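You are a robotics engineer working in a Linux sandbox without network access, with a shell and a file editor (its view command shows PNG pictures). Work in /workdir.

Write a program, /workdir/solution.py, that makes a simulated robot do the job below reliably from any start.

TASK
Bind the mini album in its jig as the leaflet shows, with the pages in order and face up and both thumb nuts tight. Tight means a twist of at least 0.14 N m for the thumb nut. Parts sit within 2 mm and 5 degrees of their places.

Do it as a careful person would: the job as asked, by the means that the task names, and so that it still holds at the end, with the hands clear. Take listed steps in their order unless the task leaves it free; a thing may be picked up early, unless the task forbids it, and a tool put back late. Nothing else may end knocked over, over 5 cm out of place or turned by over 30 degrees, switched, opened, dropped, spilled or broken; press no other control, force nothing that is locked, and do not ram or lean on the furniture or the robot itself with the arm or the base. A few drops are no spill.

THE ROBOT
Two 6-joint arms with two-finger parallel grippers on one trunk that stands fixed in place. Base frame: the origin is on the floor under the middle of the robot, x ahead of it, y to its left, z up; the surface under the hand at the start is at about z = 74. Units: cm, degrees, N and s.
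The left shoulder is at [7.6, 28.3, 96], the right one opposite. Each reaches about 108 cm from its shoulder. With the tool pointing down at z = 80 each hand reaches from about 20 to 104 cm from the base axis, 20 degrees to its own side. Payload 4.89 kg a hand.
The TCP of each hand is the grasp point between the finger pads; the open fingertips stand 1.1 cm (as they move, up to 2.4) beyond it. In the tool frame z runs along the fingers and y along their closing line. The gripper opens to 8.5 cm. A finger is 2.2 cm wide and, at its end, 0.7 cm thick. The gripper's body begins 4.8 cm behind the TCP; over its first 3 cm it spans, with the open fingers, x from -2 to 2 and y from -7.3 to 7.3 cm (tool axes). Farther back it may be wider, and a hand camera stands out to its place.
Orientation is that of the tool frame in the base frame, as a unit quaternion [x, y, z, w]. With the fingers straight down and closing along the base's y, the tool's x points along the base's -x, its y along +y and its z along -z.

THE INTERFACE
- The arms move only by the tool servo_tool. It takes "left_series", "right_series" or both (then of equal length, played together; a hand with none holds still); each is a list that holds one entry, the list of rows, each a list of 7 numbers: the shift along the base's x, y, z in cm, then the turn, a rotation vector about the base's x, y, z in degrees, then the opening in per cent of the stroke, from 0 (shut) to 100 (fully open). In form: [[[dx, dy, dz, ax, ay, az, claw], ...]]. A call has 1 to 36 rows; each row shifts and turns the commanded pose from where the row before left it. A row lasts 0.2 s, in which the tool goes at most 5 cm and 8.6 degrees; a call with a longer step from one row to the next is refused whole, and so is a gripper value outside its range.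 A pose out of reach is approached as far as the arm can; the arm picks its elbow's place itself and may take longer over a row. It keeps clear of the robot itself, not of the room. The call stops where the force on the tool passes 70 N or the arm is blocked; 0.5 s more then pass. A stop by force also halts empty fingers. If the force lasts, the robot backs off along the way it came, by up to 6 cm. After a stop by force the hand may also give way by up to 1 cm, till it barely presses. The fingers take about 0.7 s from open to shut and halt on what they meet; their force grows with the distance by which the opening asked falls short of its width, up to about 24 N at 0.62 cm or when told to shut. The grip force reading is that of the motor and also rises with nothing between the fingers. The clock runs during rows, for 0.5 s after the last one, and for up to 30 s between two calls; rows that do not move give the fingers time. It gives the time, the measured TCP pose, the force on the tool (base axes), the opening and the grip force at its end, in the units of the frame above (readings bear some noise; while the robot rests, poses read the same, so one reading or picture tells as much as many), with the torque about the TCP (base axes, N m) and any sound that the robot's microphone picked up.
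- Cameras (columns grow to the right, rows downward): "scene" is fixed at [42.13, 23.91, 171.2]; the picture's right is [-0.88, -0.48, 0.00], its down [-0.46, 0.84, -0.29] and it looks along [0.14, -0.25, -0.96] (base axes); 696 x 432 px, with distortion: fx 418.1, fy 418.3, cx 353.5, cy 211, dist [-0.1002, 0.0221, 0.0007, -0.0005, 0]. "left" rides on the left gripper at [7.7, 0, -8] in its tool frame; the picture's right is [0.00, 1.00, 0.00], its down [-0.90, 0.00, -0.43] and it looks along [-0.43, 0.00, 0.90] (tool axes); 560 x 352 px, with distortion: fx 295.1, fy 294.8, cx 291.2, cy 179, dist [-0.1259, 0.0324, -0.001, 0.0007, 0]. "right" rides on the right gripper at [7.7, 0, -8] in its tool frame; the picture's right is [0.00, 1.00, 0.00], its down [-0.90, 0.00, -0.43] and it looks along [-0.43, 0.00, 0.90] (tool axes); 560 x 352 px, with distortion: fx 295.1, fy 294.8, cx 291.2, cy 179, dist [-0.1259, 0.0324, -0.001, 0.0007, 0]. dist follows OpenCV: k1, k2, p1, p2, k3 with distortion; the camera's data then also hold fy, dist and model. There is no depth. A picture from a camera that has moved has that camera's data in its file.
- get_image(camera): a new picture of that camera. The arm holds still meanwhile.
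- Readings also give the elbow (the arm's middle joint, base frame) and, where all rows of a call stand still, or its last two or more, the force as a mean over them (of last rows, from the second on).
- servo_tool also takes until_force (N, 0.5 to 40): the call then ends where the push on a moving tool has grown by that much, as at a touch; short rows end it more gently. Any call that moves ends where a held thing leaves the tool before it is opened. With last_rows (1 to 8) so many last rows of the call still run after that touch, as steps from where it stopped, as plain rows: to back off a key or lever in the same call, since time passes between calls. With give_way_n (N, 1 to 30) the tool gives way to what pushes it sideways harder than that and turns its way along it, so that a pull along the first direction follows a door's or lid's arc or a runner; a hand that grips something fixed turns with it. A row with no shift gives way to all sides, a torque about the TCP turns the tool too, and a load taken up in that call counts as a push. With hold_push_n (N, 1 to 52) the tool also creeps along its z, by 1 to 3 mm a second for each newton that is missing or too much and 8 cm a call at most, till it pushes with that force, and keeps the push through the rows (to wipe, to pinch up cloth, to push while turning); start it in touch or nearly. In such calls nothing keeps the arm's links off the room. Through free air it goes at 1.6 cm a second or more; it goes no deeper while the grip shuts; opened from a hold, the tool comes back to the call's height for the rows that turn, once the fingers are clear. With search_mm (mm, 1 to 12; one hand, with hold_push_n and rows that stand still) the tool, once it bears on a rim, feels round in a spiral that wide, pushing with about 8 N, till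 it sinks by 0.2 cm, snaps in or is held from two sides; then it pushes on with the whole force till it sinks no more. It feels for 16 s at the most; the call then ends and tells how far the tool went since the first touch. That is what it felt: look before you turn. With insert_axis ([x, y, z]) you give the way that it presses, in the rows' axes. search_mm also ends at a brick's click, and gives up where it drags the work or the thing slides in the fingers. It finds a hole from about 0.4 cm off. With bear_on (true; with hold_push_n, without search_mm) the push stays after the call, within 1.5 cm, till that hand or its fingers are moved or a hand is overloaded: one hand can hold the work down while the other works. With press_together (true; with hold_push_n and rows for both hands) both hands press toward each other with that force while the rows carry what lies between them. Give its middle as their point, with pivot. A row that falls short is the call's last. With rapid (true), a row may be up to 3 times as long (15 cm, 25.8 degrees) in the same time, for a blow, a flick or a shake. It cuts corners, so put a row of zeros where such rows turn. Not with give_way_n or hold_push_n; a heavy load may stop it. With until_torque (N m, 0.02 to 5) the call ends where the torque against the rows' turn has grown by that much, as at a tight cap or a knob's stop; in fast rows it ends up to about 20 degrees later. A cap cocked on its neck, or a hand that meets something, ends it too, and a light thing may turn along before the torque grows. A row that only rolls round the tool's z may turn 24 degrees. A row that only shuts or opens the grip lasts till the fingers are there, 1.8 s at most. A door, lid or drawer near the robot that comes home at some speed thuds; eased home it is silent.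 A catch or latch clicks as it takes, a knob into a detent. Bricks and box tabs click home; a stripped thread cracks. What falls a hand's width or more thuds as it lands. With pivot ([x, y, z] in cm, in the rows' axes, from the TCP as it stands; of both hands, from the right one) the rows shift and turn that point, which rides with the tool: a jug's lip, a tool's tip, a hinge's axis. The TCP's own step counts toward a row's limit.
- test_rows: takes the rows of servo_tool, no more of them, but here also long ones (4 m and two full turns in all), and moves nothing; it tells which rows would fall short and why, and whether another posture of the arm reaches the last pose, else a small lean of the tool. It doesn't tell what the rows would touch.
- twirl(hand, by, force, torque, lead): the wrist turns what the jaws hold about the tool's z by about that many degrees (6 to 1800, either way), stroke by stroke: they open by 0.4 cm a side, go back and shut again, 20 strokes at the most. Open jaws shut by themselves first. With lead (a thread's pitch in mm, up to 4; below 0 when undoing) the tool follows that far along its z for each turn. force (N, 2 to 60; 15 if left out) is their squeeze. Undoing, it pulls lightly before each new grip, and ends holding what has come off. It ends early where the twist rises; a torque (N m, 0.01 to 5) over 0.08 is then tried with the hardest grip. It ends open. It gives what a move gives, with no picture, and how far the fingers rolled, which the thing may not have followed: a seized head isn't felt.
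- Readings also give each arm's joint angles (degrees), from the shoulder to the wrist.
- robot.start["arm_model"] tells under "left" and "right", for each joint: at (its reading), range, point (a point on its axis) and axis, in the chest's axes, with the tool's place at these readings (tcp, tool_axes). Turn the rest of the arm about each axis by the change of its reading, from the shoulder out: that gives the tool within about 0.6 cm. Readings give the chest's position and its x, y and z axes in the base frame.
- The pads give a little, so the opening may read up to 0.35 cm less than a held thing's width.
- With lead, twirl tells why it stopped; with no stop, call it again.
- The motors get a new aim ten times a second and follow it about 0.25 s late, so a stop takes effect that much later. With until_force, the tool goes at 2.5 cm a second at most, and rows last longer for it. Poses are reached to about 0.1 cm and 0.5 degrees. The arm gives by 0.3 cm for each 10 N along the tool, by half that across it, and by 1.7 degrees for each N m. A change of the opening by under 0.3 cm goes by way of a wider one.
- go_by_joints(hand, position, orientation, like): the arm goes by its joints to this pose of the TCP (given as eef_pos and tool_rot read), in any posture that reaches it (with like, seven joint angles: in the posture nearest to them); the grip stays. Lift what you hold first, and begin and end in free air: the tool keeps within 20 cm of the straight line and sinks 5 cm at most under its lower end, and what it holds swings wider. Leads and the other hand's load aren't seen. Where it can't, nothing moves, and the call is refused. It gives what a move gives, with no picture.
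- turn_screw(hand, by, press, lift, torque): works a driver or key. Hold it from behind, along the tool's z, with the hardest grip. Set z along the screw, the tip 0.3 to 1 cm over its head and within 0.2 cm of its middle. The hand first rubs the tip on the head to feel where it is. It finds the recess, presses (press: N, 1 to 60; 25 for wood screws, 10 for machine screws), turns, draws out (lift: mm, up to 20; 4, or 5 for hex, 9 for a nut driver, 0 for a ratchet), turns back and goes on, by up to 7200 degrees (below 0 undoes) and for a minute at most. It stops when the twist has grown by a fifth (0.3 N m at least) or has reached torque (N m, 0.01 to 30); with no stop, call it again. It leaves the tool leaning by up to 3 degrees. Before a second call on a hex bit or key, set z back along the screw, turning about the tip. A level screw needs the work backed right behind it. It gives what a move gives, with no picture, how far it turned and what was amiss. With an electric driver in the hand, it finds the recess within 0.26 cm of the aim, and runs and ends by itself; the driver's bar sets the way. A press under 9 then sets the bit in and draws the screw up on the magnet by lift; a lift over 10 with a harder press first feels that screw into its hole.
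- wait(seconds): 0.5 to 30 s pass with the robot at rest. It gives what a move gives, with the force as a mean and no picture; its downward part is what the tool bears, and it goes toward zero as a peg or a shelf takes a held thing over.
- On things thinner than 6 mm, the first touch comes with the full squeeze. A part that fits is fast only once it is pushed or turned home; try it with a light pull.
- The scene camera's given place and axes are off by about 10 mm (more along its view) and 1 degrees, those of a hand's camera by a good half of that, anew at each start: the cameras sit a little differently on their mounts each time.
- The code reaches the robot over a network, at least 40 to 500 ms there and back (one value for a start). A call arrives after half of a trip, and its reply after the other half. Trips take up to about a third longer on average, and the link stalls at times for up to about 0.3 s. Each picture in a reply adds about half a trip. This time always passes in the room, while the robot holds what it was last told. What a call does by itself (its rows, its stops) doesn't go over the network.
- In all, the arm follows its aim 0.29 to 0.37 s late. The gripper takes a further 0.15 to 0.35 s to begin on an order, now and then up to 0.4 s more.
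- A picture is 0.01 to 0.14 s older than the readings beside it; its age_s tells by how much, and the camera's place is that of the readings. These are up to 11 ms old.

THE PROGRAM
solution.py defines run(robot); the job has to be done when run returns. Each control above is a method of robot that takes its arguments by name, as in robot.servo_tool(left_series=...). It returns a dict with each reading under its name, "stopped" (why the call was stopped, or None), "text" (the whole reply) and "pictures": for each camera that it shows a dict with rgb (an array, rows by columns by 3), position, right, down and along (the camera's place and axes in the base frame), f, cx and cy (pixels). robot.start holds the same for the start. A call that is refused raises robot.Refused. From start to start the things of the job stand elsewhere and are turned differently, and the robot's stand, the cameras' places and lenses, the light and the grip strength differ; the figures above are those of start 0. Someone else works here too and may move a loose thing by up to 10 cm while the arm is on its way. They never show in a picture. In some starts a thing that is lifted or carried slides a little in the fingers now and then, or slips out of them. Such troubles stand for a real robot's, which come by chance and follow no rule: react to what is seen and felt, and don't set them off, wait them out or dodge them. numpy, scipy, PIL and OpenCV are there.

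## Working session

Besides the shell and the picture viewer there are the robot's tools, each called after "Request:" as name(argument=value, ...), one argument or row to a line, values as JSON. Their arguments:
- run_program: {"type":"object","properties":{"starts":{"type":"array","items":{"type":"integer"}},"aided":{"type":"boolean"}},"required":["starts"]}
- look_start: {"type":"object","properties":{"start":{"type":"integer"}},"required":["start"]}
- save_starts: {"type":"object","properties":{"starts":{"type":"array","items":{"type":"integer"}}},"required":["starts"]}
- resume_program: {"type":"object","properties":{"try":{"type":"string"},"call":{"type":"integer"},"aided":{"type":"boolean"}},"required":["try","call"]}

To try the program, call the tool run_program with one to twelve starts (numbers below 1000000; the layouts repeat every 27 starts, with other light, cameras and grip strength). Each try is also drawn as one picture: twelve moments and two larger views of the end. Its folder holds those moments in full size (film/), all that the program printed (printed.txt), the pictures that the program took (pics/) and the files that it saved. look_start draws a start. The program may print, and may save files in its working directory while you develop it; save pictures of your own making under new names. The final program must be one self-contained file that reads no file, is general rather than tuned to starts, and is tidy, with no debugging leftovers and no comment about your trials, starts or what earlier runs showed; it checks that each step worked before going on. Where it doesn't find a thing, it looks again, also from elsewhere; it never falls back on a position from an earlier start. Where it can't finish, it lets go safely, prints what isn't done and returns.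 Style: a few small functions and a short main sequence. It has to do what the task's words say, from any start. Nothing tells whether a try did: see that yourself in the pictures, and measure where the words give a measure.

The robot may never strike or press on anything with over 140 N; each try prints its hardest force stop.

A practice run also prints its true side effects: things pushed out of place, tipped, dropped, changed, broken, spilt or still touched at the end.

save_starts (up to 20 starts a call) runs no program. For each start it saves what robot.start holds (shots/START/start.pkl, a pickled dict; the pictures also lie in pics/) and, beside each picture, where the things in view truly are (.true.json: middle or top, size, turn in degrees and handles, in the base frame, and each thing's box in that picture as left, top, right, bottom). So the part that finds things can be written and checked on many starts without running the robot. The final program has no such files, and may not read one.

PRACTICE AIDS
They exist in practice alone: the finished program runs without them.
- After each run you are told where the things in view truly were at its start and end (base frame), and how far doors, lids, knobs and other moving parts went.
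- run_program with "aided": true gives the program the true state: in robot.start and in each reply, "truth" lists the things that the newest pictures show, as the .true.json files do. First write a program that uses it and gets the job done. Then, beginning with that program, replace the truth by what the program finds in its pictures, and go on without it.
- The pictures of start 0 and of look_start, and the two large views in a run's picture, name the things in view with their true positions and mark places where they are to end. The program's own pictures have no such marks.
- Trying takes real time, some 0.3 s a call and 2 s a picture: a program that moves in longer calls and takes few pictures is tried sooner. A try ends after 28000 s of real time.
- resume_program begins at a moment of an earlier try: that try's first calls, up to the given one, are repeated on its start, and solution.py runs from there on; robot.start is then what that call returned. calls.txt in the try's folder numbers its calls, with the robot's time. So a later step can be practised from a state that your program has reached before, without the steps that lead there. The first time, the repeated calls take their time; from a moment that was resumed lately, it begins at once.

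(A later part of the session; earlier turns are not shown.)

View /workdir/my/scenes6.png

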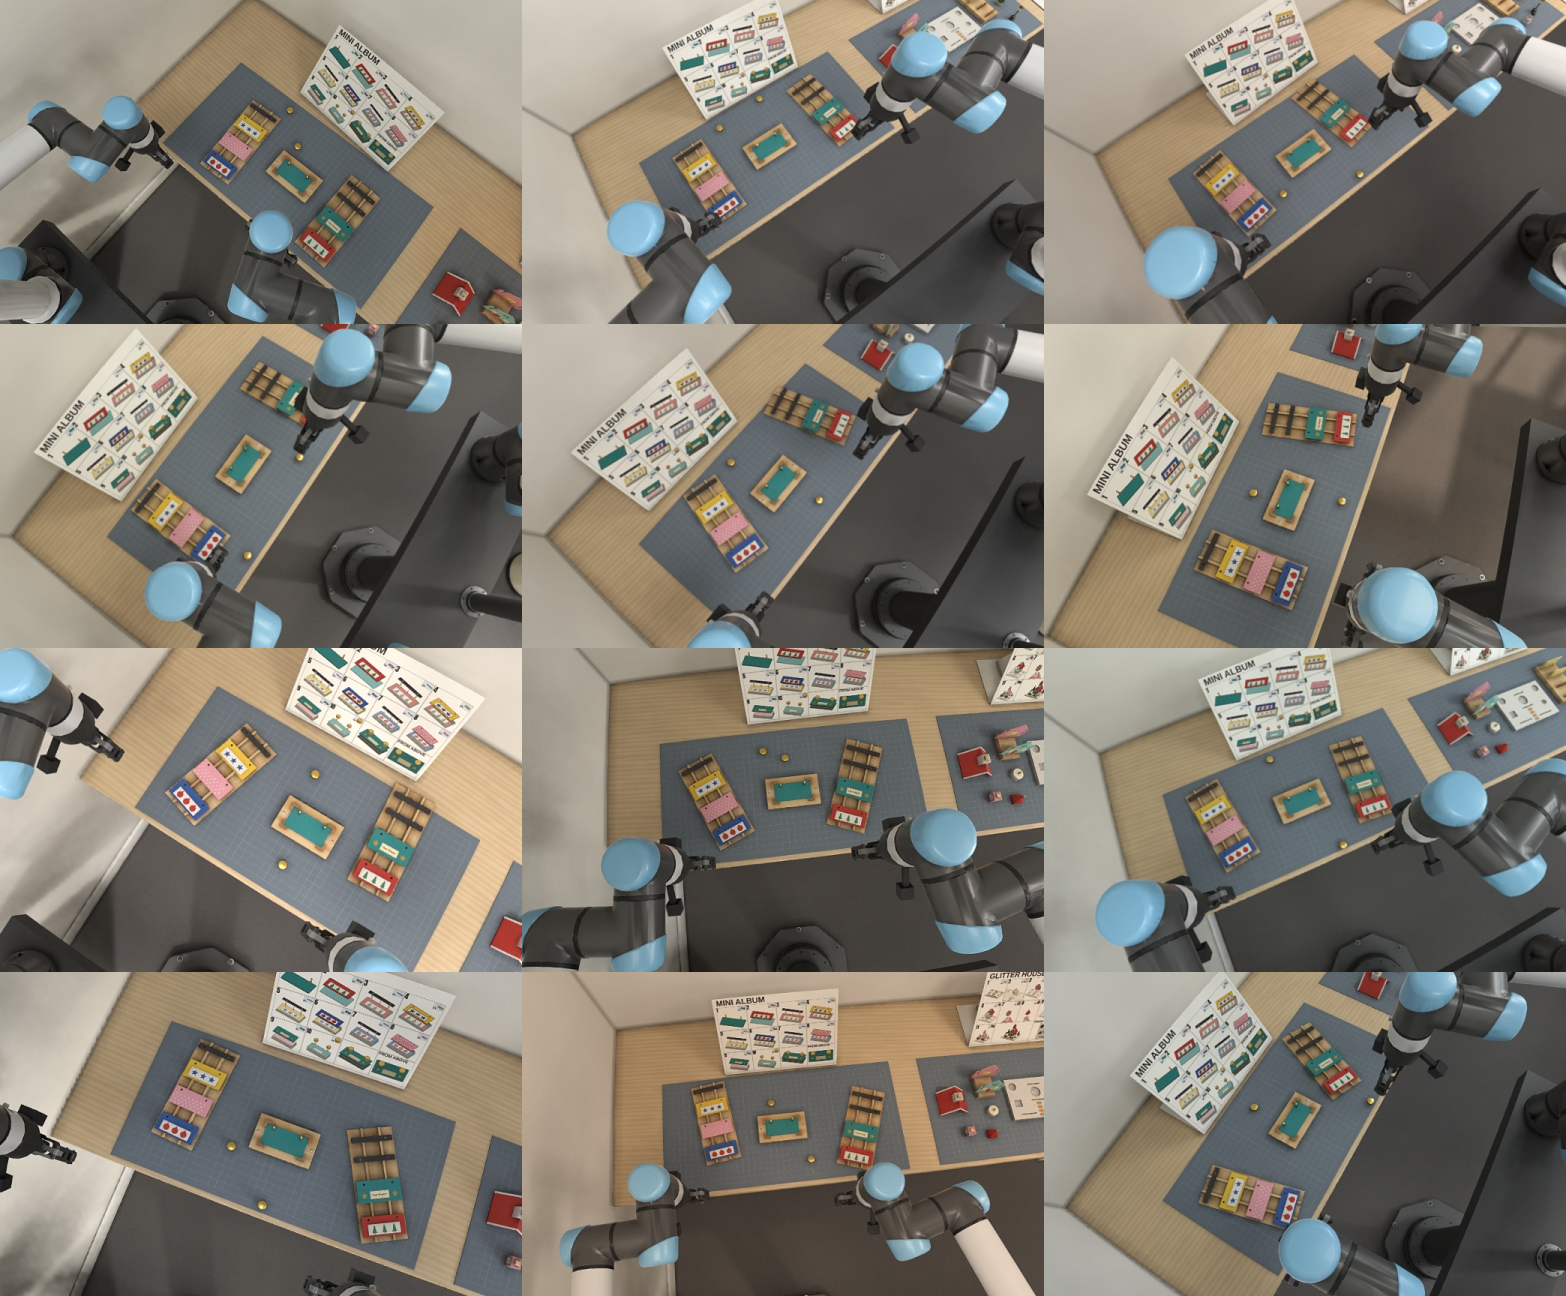

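View /workdir/my/scenes18.png

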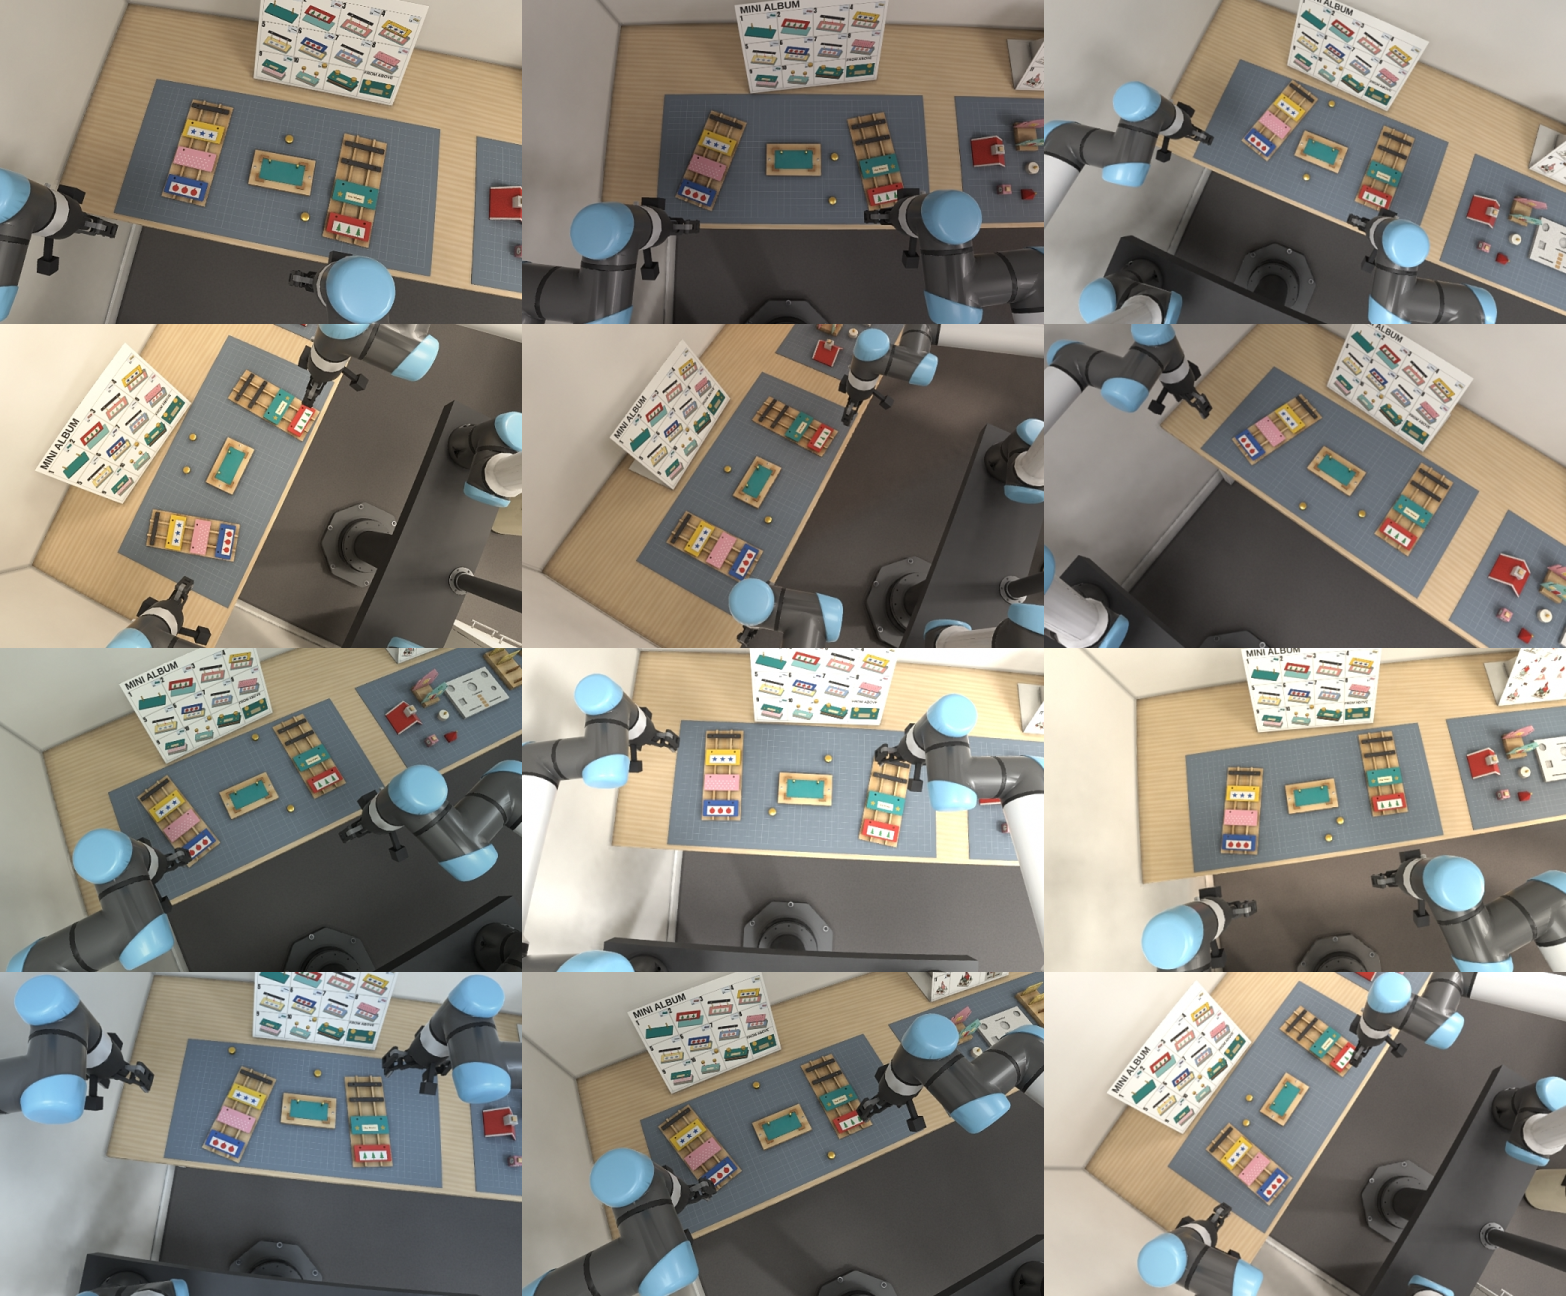

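```bash
cd /workdir; cat > base.py <<'E'
import numpy as np, cv2, pickle
from scipy.spatial.transform import Rotation as Rot
DOWN = Rot.from_quat([0, 1, 0, 0])
def down(yaw, tilt=0.0):
    return Rot.from_euler('z', yaw, degrees=True) * DOWN * Rot.from_euler('y', tilt, degrees=True)
class Arm:
    def __init__(s, robot, side):
        s.robot, s.side = robot, side
        s.take(robot.start); s.claw = 100.0
        s.cp, s.cr = s.pos.copy(), s.rot
    def take(s, r):
        s.r = r
        s.pos = np.array(r[s.side + '_eef_pos'], float); s.rot = Rot.from_quat(r[s.side + '_tool_rot'])
        s.force = np.array(r[s.side + '_force']); s.width = r[s.side + '_width']
        return r
    def rows(s, p, rot, claw, v=4.0, w=8.0, hold=0):
        d = np.array(p, float) - s.cp; a = (rot * s.cr.inv()).as_rotvec(degrees=True)
        n = int(max(1, np.ceil(np.linalg.norm(d) / v), np.ceil(np.linalg.norm(a) / w)))
        return [[*(d / n).tolist(), *(a / n).tolist(), claw]] * n + [[0, 0, 0, 0, 0, 0, claw]] * hold
    def go(s, p, rot=None, claw=None, v=4.0, hold=0, **kw):
        rot = s.cr if rot is None else rot
        s.claw = s.claw if claw is None else claw
        rows = s.rows(p, rot, s.claw, v, hold=hold)
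        for i in range(0, len(rows), 36):
            r = s.take(s.robot.servo_tool(**{s.side + '_series': [rows[i:i + 36]]}, **kw))
        s.cp, s.cr = np.array(p, float), rot
        if r['stopped']: s.cp, s.cr = s.pos.copy(), s.rot
        return r
def brief(r, side):
    return ' | '.join(l for l in r['text'].split('\n') if not l.startswith(('chest', 'left' if side == 'right' else 'right')) and 'elbow' not in l)
E
cat > /tmp/e.py <<'E'
def run(robot):
    print(robot.start['truth'])
    R = Arm(robot, 'right'); L = Arm(robot, 'left')
    log = []
    def shot(A, p, yaw, tilt=0):
        r = A.go(p, down(yaw, tilt), hold=2)
        print(np.round(p,2), yaw, brief(r, A.side), list(r.get('pictures', {})))
        r = robot.get_image(camera=A.side)
        print('   ', list(r.keys()), r['text'][:300].replace('\n', ' | '))
        log.append(r)
    shot(R, [66, -2, 92], 0)
    shot(R, [67, -2, 82], 0)
    shot(R, [66, -2, 82], 90)
    shot(R, [66, -2, 82], 45)
    shot(R, [72, -2, 82], 0, 25)
    shot(R, [79.4, -4, 79], 0)
    shot(R, [74, -20, 80], 0)
    shot(R, [74, -20, 80], 97)
    shot(R, [63.4, -21.3, 80], 97)
    shot(R, [54.5, -22.5, 80], 97)
    shot(R, [63.4, -21.3, 92], 97)
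    R.go([55, -30, 100], down(0))
    shot(L, [63, 19.5, 92], -106)
    shot(L, [56.5, 21.5, 81], -106)
    shot(L, [72, 17, 81], -106)
    shot(L, [66, -2, 82], -90)
    pickle.dump(log, open('log.pkl', 'wb'))
E
cat base.py /tmp/e.py > solution.py
```

```text
(no output)
```

Request:
run_program(
  starts=[0],
  aided=true,
)

```text
start 0: the program ran to its end; ended at 39 s after 31 calls; force stops 0; side effects: none; picture: runs/003_start0/film.png
truly, at the start (base frame, cm): album page middle [54.5, -22.5, 75.4], turned -83.0 degrees; spacer strip middle [75.6, 15.8, 75.3], turned -106.0 degrees; album page middle [68.6, 17.9, 75.4], turned -106.0 degrees; spacer strip middle [71.9, -20.2, 75.3], turned -83.0 degrees; album page middle [52.5, 22.7, 75.4], turned -106.0 degrees; spacer strip middle [77.1, -19.5, 75.3], turned -83.0 degrees; album page middle [60.6, 20.3, 75.3], turned -106.0 degrees; album cover middle [63.4, -21.3, 75.3], turned -83.0 degrees; thumb nut middle [84.6, 25.1, 74.7], turned 131.0 degrees; thumb nut middle [79.4, -4.0, 74.7], turned -101.0 degrees; ribbed rest middle [65.4, -21.0, 74.6], turned -83.0 degrees; album back board middle [66.1, -2.0, 76.8], turned -90.0 degrees; ribbed rest middle [63.3, 19.5, 74.6], turned -106.0 degrees
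truly, at the end (base frame, cm): album page middle [54.5, -22.5, 75.4], turned -83.0 degrees; spacer strip middle [75.6, 15.8, 75.3], turned -106.0 degrees; album page middle [68.6, 17.9, 75.4], turned -106.0 degrees; spacer strip middle [71.9, -20.2, 75.3], turned -83.0 degrees; album page middle [52.5, 22.7, 75.4], turned -106.0 degrees; spacer strip middle [77.1, -19.5, 75.3], turned -83.0 degrees; album page middle [60.6, 20.3, 75.3], turned -106.0 degrees; album cover middle [63.4, -21.3, 75.3], turned -83.0 degrees; thumb nut middle [84.6, 25.1, 74.7], turned 131.0 degrees; thumb nut middle [79.4, -4.0, 74.7], turned -101.0 degrees; album back board middle [66.1, -2.0, 76.8], turned -90.0 degrees; ribbed rest middle [65.4, -21.0, 74.6], turned -83.0 degrees; ribbed rest middle [63.3, 19.5, 74.6], turned -106.0 degrees; leaflet middle [100.6, -2.1, 87.1], turned -90.0 degrees; house roof middle [68.7, -65.5, 77.9], turned -90.0 degrees
t angles: [6.9, 22.7, 0.0, 119.4, 142.1, 89.8, -90.1] | right joints allow a turn about the tool's z of: [260.0, -80.0] []
    ['stopped', 'text', 'taken', 'truth', 'pictures'] taken
[ 63.4 -21.3  92. ] 97 t: 25.8 | right_eef_pos: [63.46, -21.33, 91.94] | right_tool_rot: [0.749, -0.663, -0.002, -0.001] | right_force: [0.2, -0.6, -0.1] | right_mean force: [0.05, 0.31, 0.48] | right_wrist_torque: [-0.01, -0.04, 0.04] | right_width: 8.52 | right_grasp_force: 0.0 | right_joint angles: [7.0, 21.4, 0.0, 98.3, 119.7, 89.8, -90.0] | right joints allow a turn about the tool's z of: [260.0, -80.0] []
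    ['stopped', 'text', 'taken', 'truth', 'pictures'] taken
[63.  19.5 92. ] -106 t: 33.1 | left_eef_pos: [62.95, 19.57, 91.93] | left_tool_rot: [0.798, 0.603, -0.002, -0.001] | left_force: [0.4, -0.5, 0.8] | left_mean force: [0.51, -0.36, -0.21] | left_wrist_torque: [-0.03, 0.01, 0.0] | left_width: 8.48 | left_grasp_force: 0.1 | left_joint angles: [8.8, 21.7, 0.0, 97.8, 119.3, 90.0, -97.0] | left joints allow a turn about the tool's z of: [70.0, -270.0] []
    ['stopped', 'text', 'taken', 'truth', 'pictures'] taken
[56.5 21.5 81. ] -106 t: 35.0 | left_eef_pos: [56.45, 21.62, 80.9] | left_tool_rot: [0.798, 0.603, -0.002, -0.001] | left_force: [0.4, 0.5, 0.4] | left_mean force: [-0.17, 0.06, -0.24] | left_wrist_torque: [-0.05, -0.01, 0.03] | left_width: 8.48 | left_grasp_force: 0.1 | left_joint angles: [7.7, 23.9, 0.0, 115.3, 139.1, 90.0, -98.1] | left joints allow a turn about the tool's z of: [70.0, -270.0] []
    ['stopped', 'text', 'taken', 'truth', 'pictures'] taken
[72 17 81] -106 t: 37.2 | left_eef_pos: [71.69, 17.14, 80.98] | left_tool_rot: [0.798, 0.603, -0.002, -0.001] | left_force: [-0.1, 0.2, -0.4] | left_mean force: [1.03, -0.1, -0.51] | left_wrist_torque: [0.01, -0.02, -0.02] | left_width: 8.48 | left_grasp_force: 0.0 | left_joint angles: [9.7, 40.2, 0.0, 86.1, 126.1, 90.0, -96.1] | left joints allow a turn about the tool's z of: [70.0, -270.0] []
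    ['stopped', 'text', 'taken', 'truth', 'pictures'] taken
[66 -2 82] -90 t: 39.3 | left_eef_pos: [65.79, -1.76, 82.08] | left_tool_rot: [0.707, 0.707, -0.001, 0.002] | left_force: [0.7, -0.6, 0.1] | left_mean force: [-0.49, -0.52, 0.01] | left_wrist_torque: [-0.01, -0.05, -0.01] | left_width: 8.48 | left_grasp_force: 0.1 | left_joint angles: [25.7, 43.7, 0.0, 77.8, 121.7, 89.9, -64.2] | left joints allow a turn about the tool's z of: [110.0, -240.0] []
    ['stopped', 'text', 'taken', 'truth', 'pictures'] taken
```

```bash
cd /workdir; ls runs/003_start0 runs/003_start0/pics | head -80; head -c 5000 runs/003_start0/printed.txt | tail -c 3200; cat runs/003_start0/calls.txt | head -5
```

```text
runs/003_start0:
calls.txt
film
film.png
log.pkl
pics
printed.txt
solution.py

runs/003_start0/pics:
000_left.json
000_left.png
000_right.json
000_right.png
000_scene.json
000_scene.png
002_right.json
002_right.png
004_right.json
004_right.png
007_right.json
007_right.png
009_right.json
009_right.png
011_right.json
011_right.png
014_right.json
014_right.png
016_right.json
016_right.png
019_right.json
019_right.png
021_right.json
021_right.png
023_right.json
023_right.png
026_right.json
026_right.png
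030_left.json
030_left.png
032_left.json
032_left.png
034_left.json
034_left.png
037_left.json
037_left.png
.93, 92.03] | right_tool_rot: [0.0, 1.0, 0.0, 0.0] | right_force: [-0.1, -0.5, 0.2] | right_mean force: [0.53, 0.24, -0.15] | right_wrist_torque: [0.0, -0.03, 0.02] | right_width: 8.52 | right_grasp_force: 0.0 | right_joint angles: [23.1, 35.0, 0.0, 76.8, 111.9, 90.0, 23.1] | right joints allow a turn about the tool's z of: [150.0, -190.0] []
    ['stopped', 'text', 'taken', 'truth', 'pictures'] taken
[67 -2 82] 0 t: 4.0 | right_eef_pos: [67.03, -1.94, 81.95] | right_tool_rot: [0.0, 1.0, 0.0, 0.0] | right_force: [-0.3, 0.7, 0.1] | right_mean force: [0.28, 0.61, -0.43] | right_wrist_torque: [0.01, -0.03, 0.0] | right_width: 8.52 | right_grasp_force: 0.2 | right_joint angles: [22.7, 42.6, 0.0, 80.1, 122.7, 90.0, 22.7] | right joints allow a turn about the tool's z of: [150.0, -190.0] []
    ['stopped', 'text', 'taken', 'truth', 'pictures'] taken
[66 -2 82] 90 t: 7.6 | right_eef_pos: [65.96, -2.0, 82.07] | right_tool_rot: [-0.706, 0.708, 0.002, 0.001] | right_force: [0.2, -0.4, -0.6] | right_mean force: [-0.12, -0.22, -0.33] | right_wrist_torque: [0.0, 0.01, 0.0] | right_width: 8.52 | right_grasp_force: 0.1 | right_joint angles: [22.9, 41.4, 0.0, 82.0, 123.3, 89.8, -66.9] | right joints allow a turn about the tool's z of: [240.0, -100.0] []
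    ['stopped', 'text', 'taken', 'truth', 'pictures'] taken
[66 -2 82] 45 t: 9.9 | right_eef_pos: [65.95, -2.0, 82.02] | right_tool_rot: [-0.381, 0.925, 0.001, 0.001] | right_force: [0.0, 0.4, -0.1] | right_mean force: [0.03, 0.16, 0.05] | right_wrist_torque: [0.03, -0.03, 0.01] | right_width: 8.52 | right_grasp_force: 0.0 | right_joint angles: [22.9, 41.4, 0.0, 82.2, 123.7, 89.8, -21.9] | right joints allow a turn about the tool's z of: [190.0, -150.0] []
    ['stopped', 'text', 'taken', 'truth', 'pictures'] taken
[72 -2 82] 0 t: 12.5 | right_eef_pos: [72.07, -1.89, 82.0] | right_tool_rot: [-0.002, 0.977, 0.0, -0.215] | right_force: [-0.4, 0.8, 0.0] | right_mean force: [-0.15, 0.03, 0.44] | right_wrist_torque: [0.01, 0.02, -0.01] | right_width: 8.52 | right_grasp_force: 0.0 | right_joint angles: [18.8, 62.1, 0.0, 39.6, 78.0, 82.3, 17.0] | right joints allow a turn about the tool's z of: [150.0, -190.0] []
    ['stopped', 'text', 'taken', 'truth', 'pictures'] taken
[79.4 -4.  79. ] 0 t: 14.4 | right_eef_pos: [79.5, -3.98, 79.05] | right_tool_rot: [0.0, 1.0, 0.002, 0.001] | right_force: [-0.4, 0.3, -0.4] | right_mean force: [0.71, -0.22, 0.27] | right_wrist_torque: [-0.01, -0.03, 0.01] | right_width: 8.52 | right_grasp_force: 0.0 | right_joint angles: [18.0, 57.1, 0.0, 56.7, 113.9, 89.9, 18.0] | right joints allow a turn about the tool's z of: [150.0, -190.0] []
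    ['stopped', 'text', 'taken', 'truth', 'pictures'] taken
[ 74 -20  80] 0 t: 16.6 | right_eef_pos: [74.09, -19.88, 79.99] | right_tool_rot: [0.0, 1.0, 0.002, 0.001] | right_force: [0.3, -0.2, 0.6] | right_mean force: [-0.23, -0.31, 0.03] | right_wrist_torque: [0.02, 0.0, 0.0] | right_width: 8.52 | right_grasp_force: 0.0 | right_joint angles: [7.1, 42.4, 0.0, 83.9, 126.4, 89.8, 7.1] | right joints allow a turn about the tool's z of: [160.0, -180.0] []
    ['stopped', 'text', 'taken', 'truth', 'pictures'] taken
[ 74 -20  80] 97 t: 20.4 | right_eef_pos:1 2.3 s servo_tool
2 2.3 s get_image
3 4.0 s servo_tool
4 4.1 s get_image
5 7.6 s servo_tool
```

```bash
cd /workdir; cat > mont.py <<'E'
import cv2, numpy as np, sys
def mont(out, ims, cols=2, s=1.0):
    ims=[cv2.imread(i) if isinstance(i,str) else i for i in ims]
    ims=[cv2.resize(i,None,fx=s,fy=s,interpolation=cv2.INTER_CUBIC if s>1 else cv2.INTER_AREA) for i in ims]
    H=max(i.shape[0] for i in ims); W=max(i.shape[1] for i in ims)
    ims=[cv2.copyMakeBorder(i,0,H-i.shape[0],0,W-i.shape[1],0) for i in ims]
    while len(ims)%cols: ims.append(np.zeros_like(ims[0]))
    cv2.imwrite(out,np.vstack([np.hstack(ims[j:j+cols]) for j in range(0,len(ims),cols)]))
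if __name__=='__main__':
    mont(sys.argv[1], sys.argv[4:], int(sys.argv[2]), float(sys.argv[3]))
E
P=runs/003_start0/pics; python3 mont.py my/a.png 2 1.5 $P/002_right.png $P/004_right.png $P/007_right.png $P/009_right.png $P/011_right.png $P/014_right.png;  python3 mont.py my/b.png 3 1.1 $P/016_right.png $P/019_right.png $P/021_right.png $P/023_right.png $P/026_right.png $P/03?_left.png; ls $P | tail -4; cat $P/007_right.json
```

```text
034_left.json
034_left.png
037_left.json
037_left.png
{"position": [66.03, -9.73, 90.09], "right": [-1.0, 0.002, 0.0027], "down": [0.003, 0.9017, 0.4322], "along": [-0.0016, 0.4322, -0.9017], "f": 295.1, "cx": 291.2, "cy": 179.0, "fy": 294.8, "dist": [-0.1259, 0.0324, -0.001, 0.0007, 0], "model": "radial", "age_s": 0.018}
```

View /workdir/my/a.png

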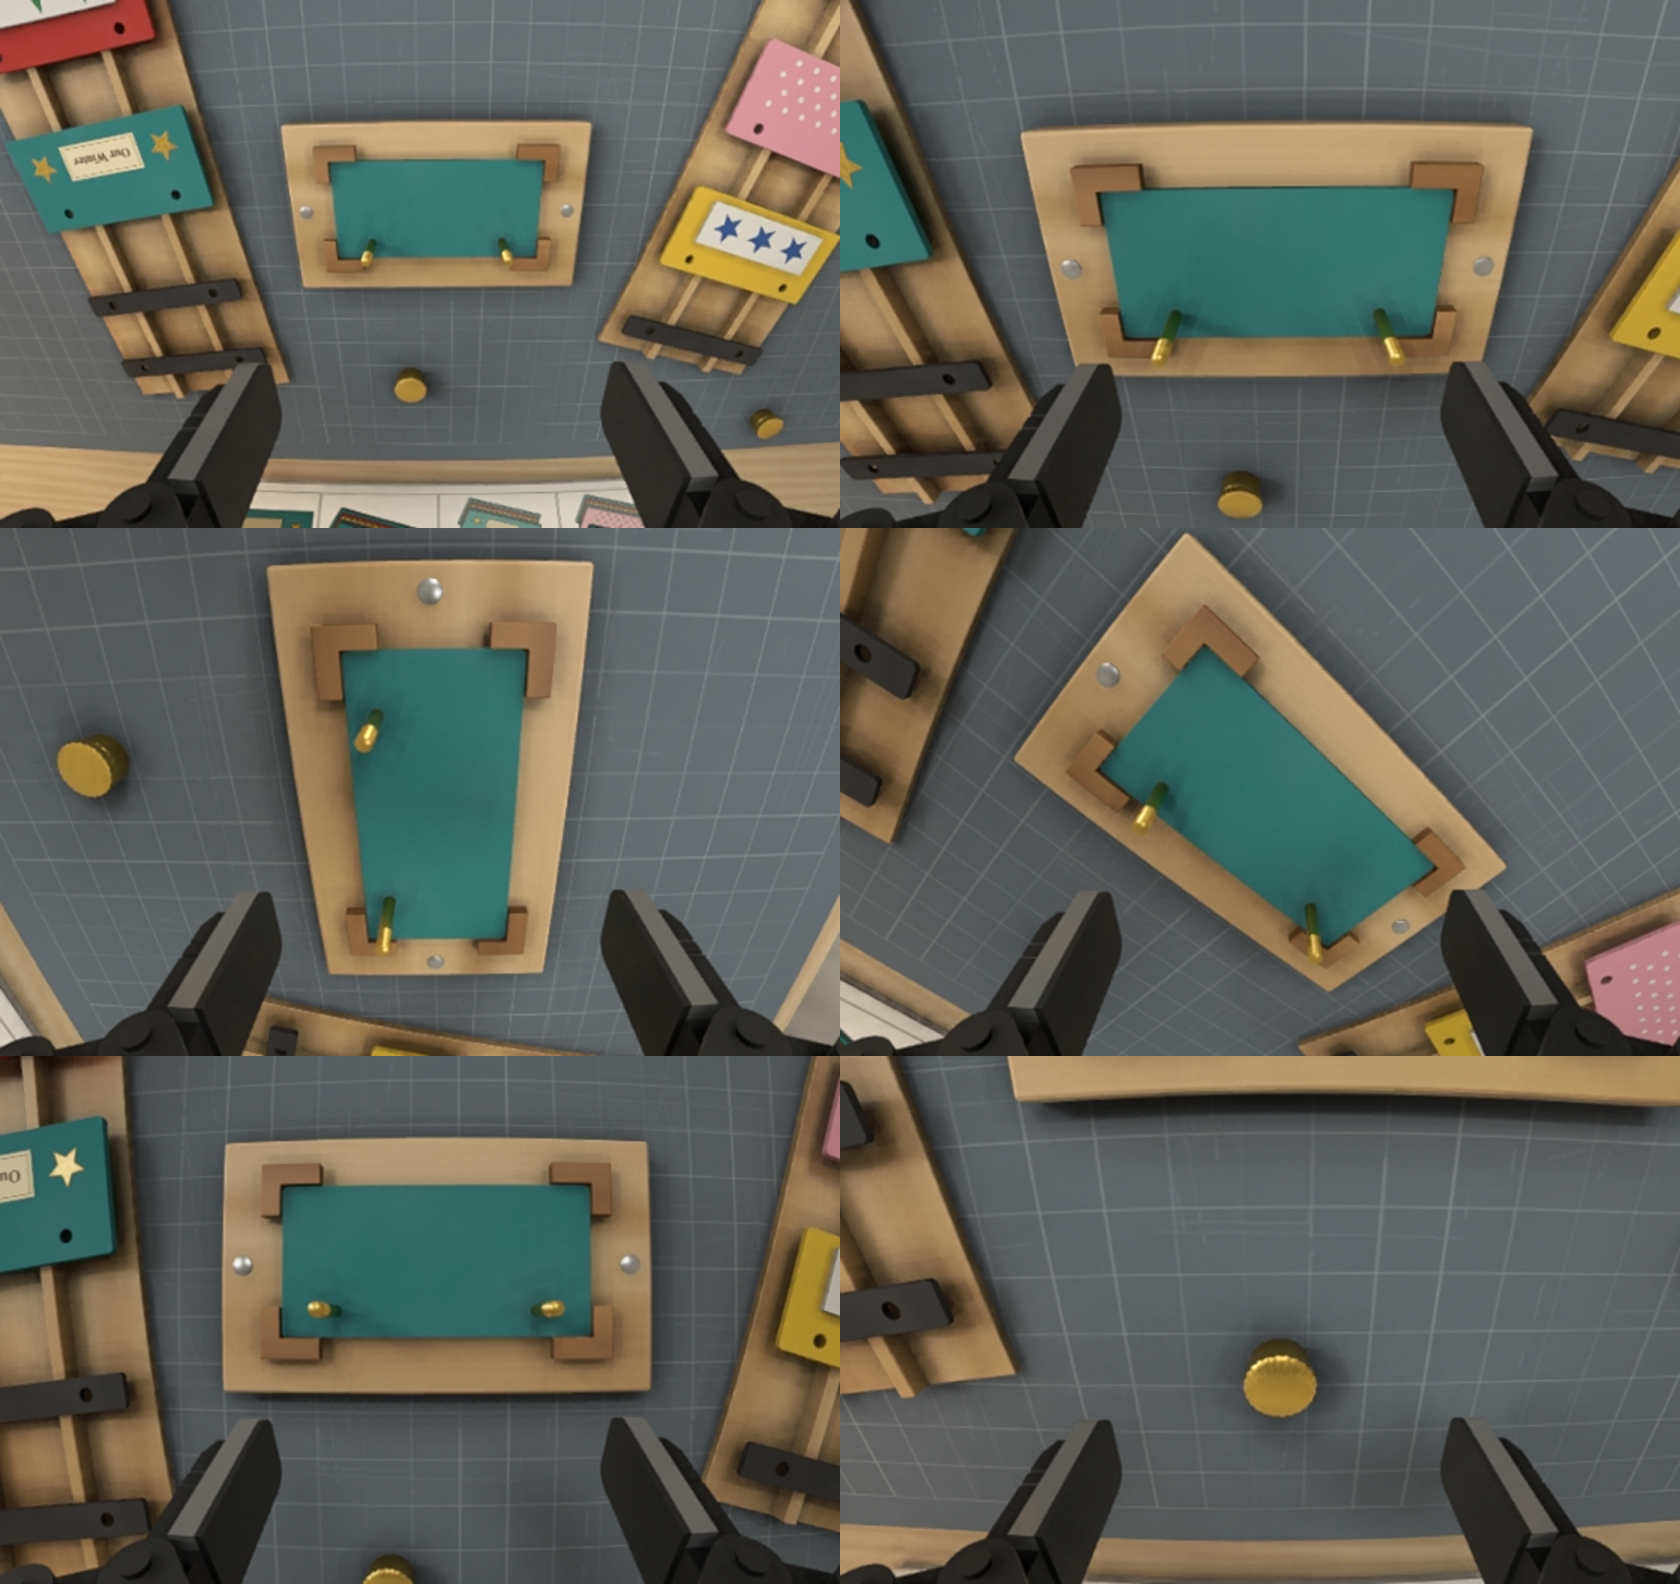

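View /workdir/my/b.png

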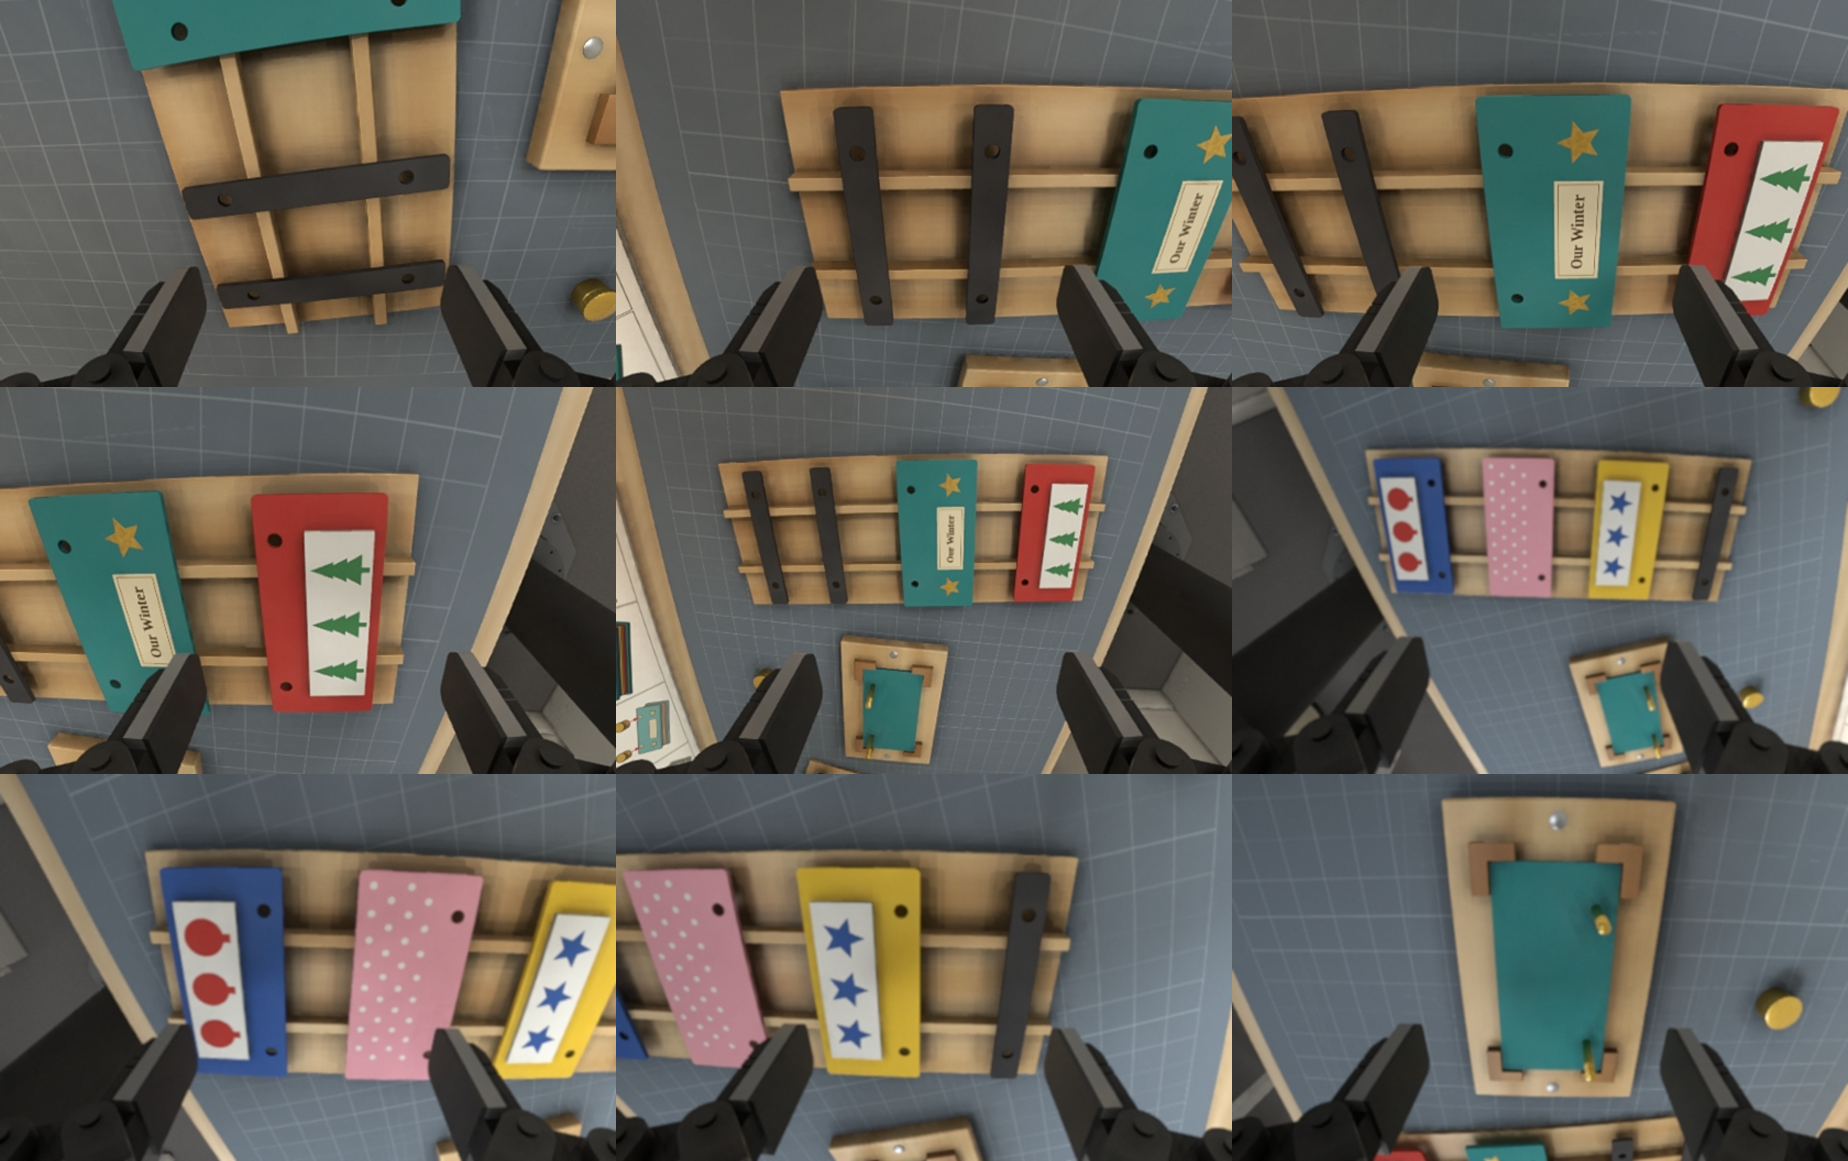

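```bash
cd /workdir; cat > /tmp/b.py <<'E'
import cv2, numpy as np, json, pickle
for i in range(40):
    s=pickle.load(open(f'shots/{i}/start.pkl','rb'))
    T={}
    for c in ('scene','left','right'):
        for o in json.load(open(f'shots/{i}/pics/000_{c}.true.json'))['things']:
            T[(o['name'],tuple(o['centre']))]=o
    out=[]
    for o in T.values():
        if o['name']=='leaflet': print(o)
        if o['name'] in('ribbed rest','leaflet'): continue
        c=o['centre']; d=np.hypot(c[0]-6,abs(c[1])-42)
        if o['name']=='album back board': d=max(np.hypot(c[0]+2-6,c[1]-42),np.hypot(c[0]+2-6,c[1]+42))
        if d>89: out.append(f"{o['name']} {c[:2]} {d:.1f}")
    print(i,s['arm_model']['left']['point'][0],out, [round(s['pictures'][c]['f']) for c in ('scene','left','right')])
E
python3 /tmp/b.py; grep -o "'name': 'leaflet[^}]*}" runs/003_start0/printed.txt | head -1; python3 -c "
import pickle
L=pickle.load(open('/workdir/runs/003_start0/log.pkl','rb'))
print([t for r in L for t in r['truth'] if t['name']=='leaflet'][:1]); print(L[0]['truth'][0])"
```

```text
0 [6.0, 42.0, 0.0] [] [418, 295, 295]
1 [6.0, 42.0, 0.0] ['spacer strip [97.8, 34.1] 92.1', 'spacer strip [96.6, -18.5] 93.6', 'thumb nut [98.6, 4.9] 99.8'] [535, 295, 295]
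2 [6.0, 42.0, 0.0] ['thumb nut [87.0, 4.5] 89.3'] [437, 295, 295]
3 [6.0, 42.0, 0.0] ['spacer strip [92.9, 20.5] 89.5'] [519, 295, 295]
4 [6.0, 42.0, 0.0] ['thumb nut [87.6, 1.8] 91.0'] [383, 295, 295]
5 [6.0, 42.0, 0.0] ['spacer strip [95.0, -25.5] 90.5', 'thumb nut [94.9, -0.2] 98.2'] [403, 295, 295]
6 [6.0, 42.0, 0.0] ['thumb nut [99.2, 19.3] 95.9', 'thumb nut [90.2, 8.7] 90.5', 'album back board [81.1, 3.0] 89.3'] [539, 295, 295]
7 [6.0, 42.0, 0.0] ['thumb nut [94.5, 0.7] 97.7', 'thumb nut [92.6, 19.4] 89.5'] [383, 295, 295]
8 [6.0, 42.0, 0.0] ['spacer strip [95.0, -18.6] 92.0'] [393, 295, 295]
9 [6.0, 42.0, 0.0] [] [439, 295, 295]
10 [6.0, 42.0, 0.0] ['spacer strip [94.0, 20.2] 90.7', 'spacer strip [95.0, -20.4] 91.6', 'thumb nut [92.9, 7.4] 93.5'] [419, 295, 295]
11 [6.0, 42.0, 0.0] ['spacer strip [96.5, 20.8] 92.9', 'spacer strip [96.2, -26.2] 91.6', 'thumb nut [91.9, 0.0] 95.6'] [450, 295, 295]
12 [6.0, 42.0, 0.0] ['spacer strip [96.8, -18.2] 93.9', 'thumb nut [89.7, 8.5] 90.2'] [535, 295, 295]
13 [6.0, 42.0, 0.0] ['thumb nut [87.7, -0.8] 91.5', 'thumb nut [90.9, 6.2] 92.1'] [421, 295, 295]
14 [6.0, 42.0, 0.0] ['spacer strip [97.6, 32.3] 92.1', 'spacer strip [92.7, -20.1] 89.4', 'thumb nut [99.6, 7.1] 99.9', 'album back board [81.1, 3.0] 89.3'] [404, 295, 295]
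15 [6.0, 42.0, 0.0] ['spacer strip [103.2, 24.6] 98.7', 'album page [95.9, 25.1] 91.5', 'spacer strip [94.7, -23.8] 90.5'] [539, 295, 295]
16 [6.0, 42.0, 0.0] ['spacer strip [103.8, 28.5] 98.7', 'album page [96.5, 27.4] 91.7', 'spacer strip [94.3, -29.3] 89.2', 'thumb nut [95.7, 6.0] 96.7'] [539, 295, 295]
17 [6.0, 42.0, 0.0] ['thumb nut [90.1, 1.0] 93.6'] [446, 295, 295]
18 [6.0, 42.0, 0.0] ['spacer strip [100.9, 21.8] 97.0', 'album page [93.6, 22.1] 89.8', 'spacer strip [97.6, -23.4] 93.5', 'thumb nut [96.1, -2.2] 98.5', 'album back board [86.1, -2.0] 93.1'] [506, 295, 295]
19 [6.0, 42.0, 0.0] ['spacer strip [93.3, 19.7] 90.1'] [451, 295, 295]
20 [6.0, 42.0, 0.0] ['thumb nut [89.4, 6.2] 90.8'] [382, 295, 295]
21 [6.0, 42.0, 0.0] ['thumb nut [92.0, -5.4] 93.5', 'thumb nut [88.8, 5.6] 90.4'] [403, 295, 295]
22 [6.0, 42.0, 0.0] ['spacer strip [95.4, 29.8] 90.2', 'thumb nut [92.8, 3.7] 94.9', 'album back board [81.1, 3.0] 89.3'] [539, 295, 295]
23 [6.0, 42.0, 0.0] ['spacer strip [100.0, 30.1] 94.8', 'spacer strip [97.0, -20.0] 93.6', 'spacer strip [102.3, -20.0] 98.8'] [509, 295, 295]
24 [6.0, 42.0, 0.0] ['spacer strip [96.3, 30.5] 91.0', 'spacer strip [97.9, -21.5] 94.2', 'thumb nut [99.6, -7.9] 99.6', 'album back board [81.1, 3.0] 89.3'] [414, 295, 295]
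{'name': 'leaflet', 'centre': [98.7, -4.9, 87.1], 'size': [42.0, 19.3, 26.5], 'yaw': -89.0, 'tilt': 0, 'foot_top_z': [73.8, 100.3], 'box': [271, 246, 590, 376]}
25 [6.0, 42.0, 0.0] [] [449, 295, 295]
26 [6.0, 42.0, 0.0] ['spacer strip [97.7, 24.9] 93.3', 'spacer strip [97.6, -23.1] 93.5', 'spacer strip [102.9, -23.2] 98.7', 'album back board [86.1, 3.0] 93.6'] [407, 295, 295]
{'name': 'leaflet', 'centre': [100.6, -2.1, 87.1], 'size': [42.0, 19.3, 26.5], 'yaw': -90.0, 'tilt': 0, 'foot_top_z': [73.8, 100.3], 'box': [279, 248, 564, 376]}
27 [6.0, 42.0, 0.0] [] [435, 295, 295]
28 [6.0, 42.0, 0.0] ['spacer strip [97.8, 34.1] 92.1', 'spacer strip [96.6, -18.5] 93.6', 'thumb nut [98.6, 4.9] 99.8', 'album back board [81.1, 3.0] 89.3'] [424, 295, 295]
29 [6.0, 42.0, 0.0] ['thumb nut [87.0, 4.5] 89.3'] [404, 295, 295]
30 [6.0, 42.0, 0.0] ['spacer strip [92.9, 20.5] 89.5'] [506, 295, 295]
31 [6.0, 42.0, 0.0] ['thumb nut [87.6, 1.8] 91.0'] [398, 295, 295]
32 [6.0, 42.0, 0.0] ['spacer strip [95.0, -25.5] 90.5', 'thumb nut [94.9, -0.2] 98.2'] [404, 295, 295]
33 [6.0, 42.0, 0.0] ['thumb nut [99.2, 19.3] 95.9', 'thumb nut [90.2, 8.7] 90.5', 'album back board [81.1, 3.0] 89.3'] [447, 295, 295]
34 [6.0, 42.0, 0.0] ['thumb nut [94.5, 0.7] 97.7', 'thumb nut [92.6, 19.4] 89.5'] [452, 295, 295]
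35 [6.0, 42.0, 0.0] ['spacer strip [95.0, -18.6] 92.0'] [467, 295, 295]
36 [6.0, 42.0, 0.0] [] [539, 295, 295]
37 [6.0, 42.0, 0.0] ['spacer strip [94.0, 20.2] 90.7', 'spacer strip [95.0, -20.4] 91.6', 'thumb nut [92.9, 7.4] 93.5'] [519, 295, 295]
38 [6.0, 42.0, 0.0] ['spacer strip [96.5, 20.8] 92.9', 'spacer strip [96.2, -26.2] 91.6', 'thumb nut [91.9, 0.0] 95.6'] [496, 295, 295]
39 [6.0, 42.0, 0.0] ['spacer strip [96.8, -18.2] 93.9', 'thumb nut [89.7, 8.5] 90.2'] [423, 295, 295]
[{'name': 'leaflet', 'centre': [100.6, -2.1, 87.1], 'size': [42.0, 19.3, 26.5], 'yaw': -90.0, 'tilt': 0, 'foot_top_z': [73.8, 100.3]}]
{'name': 'album page', 'centre': [54.5, -22.5, 75.4], 'size': [11.2, 5.2, 0.5], 'yaw': -83.0, 'tilt': 0, 'foot_top_z': [75.2, 75.7]}
```

```bash
cd /workdir; cat > vis0.py <<'E'
import numpy as np, cv2, pickle
from scipy.spatial.transform import Rotation as Rot
def axes(p):
    R=np.array([p['right'],p['down'],p['along']],float).T
    u,_,v=np.linalg.svd(R); return u@v
def project(p,X,mount=np.zeros(6)):
    R=axes(p); C=np.array(p['position'])+R@mount[:3]; R=R@Rot.from_rotvec(mount[3:]).as_matrix()
    q=(np.asarray(X,float)-C)@R
    x,y=q[...,0]/q[...,2],q[...,1]/q[...,2]; r2=x*x+y*y
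    k1,k2,p1,p2,k3=p['dist']; g=1+r2*(k1+r2*(k2+r2*k3))
    return np.stack([p['f']*(x*g+2*p1*x*y+p2*(r2+2*x*x))+p['cx'],p['fy']*(y*g+p1*(r2+2*y*y)+2*p2*x*y)+p['cy']],-1)
def ortho(p,c,half,z,res,yaw=0,mount=np.zeros(6)):
    a=np.arange(-half[0],half[0],res); b=np.arange(-half[1],half[1],res)
    A,B=np.meshgrid(a,b); cs,sn=np.cos(np.radians(yaw)),np.sin(np.radians(yaw))
    X=np.stack([c[0]+cs*A+sn*B,c[1]+sn*A-cs*B,0*A+z],-1)
    uv=project(p,X,mount).astype(np.float32)
    return cv2.remap(p['rgb'],uv[...,0],uv[...,1],cv2.INTER_CUBIC)
E
cat > /tmp/c.py <<'E'
import sys; sys.path.insert(0,'/workdir')
from vis0 import *; from mont import mont
L=[list(r['pictures'].values())[0] for r in pickle.load(open('runs/003_start0/log.pkl','rb'))]
cr=lambda i,x,y,w:cv2.resize(L[i]['rgb'][y-w:y+w,x-w:x+w,::-1],(450,450),interpolation=cv2.INTER_CUBIC)
mont('my/a.png',[cr(1,218,225,30),cr(1,365,225,30),cr(2,247,135,30),cr(2,258,268,30),cr(3,206,187,30),cr(4,215,168,30),cr(2,62,160,30),cr(5,293,215,34),cr(1,266,320,30),cr(7,220,140,30),cr(8,248,137,30),cr(6,370,162,30)],4)
E
python3 /tmp/c.py
```

```text
(no output)
```

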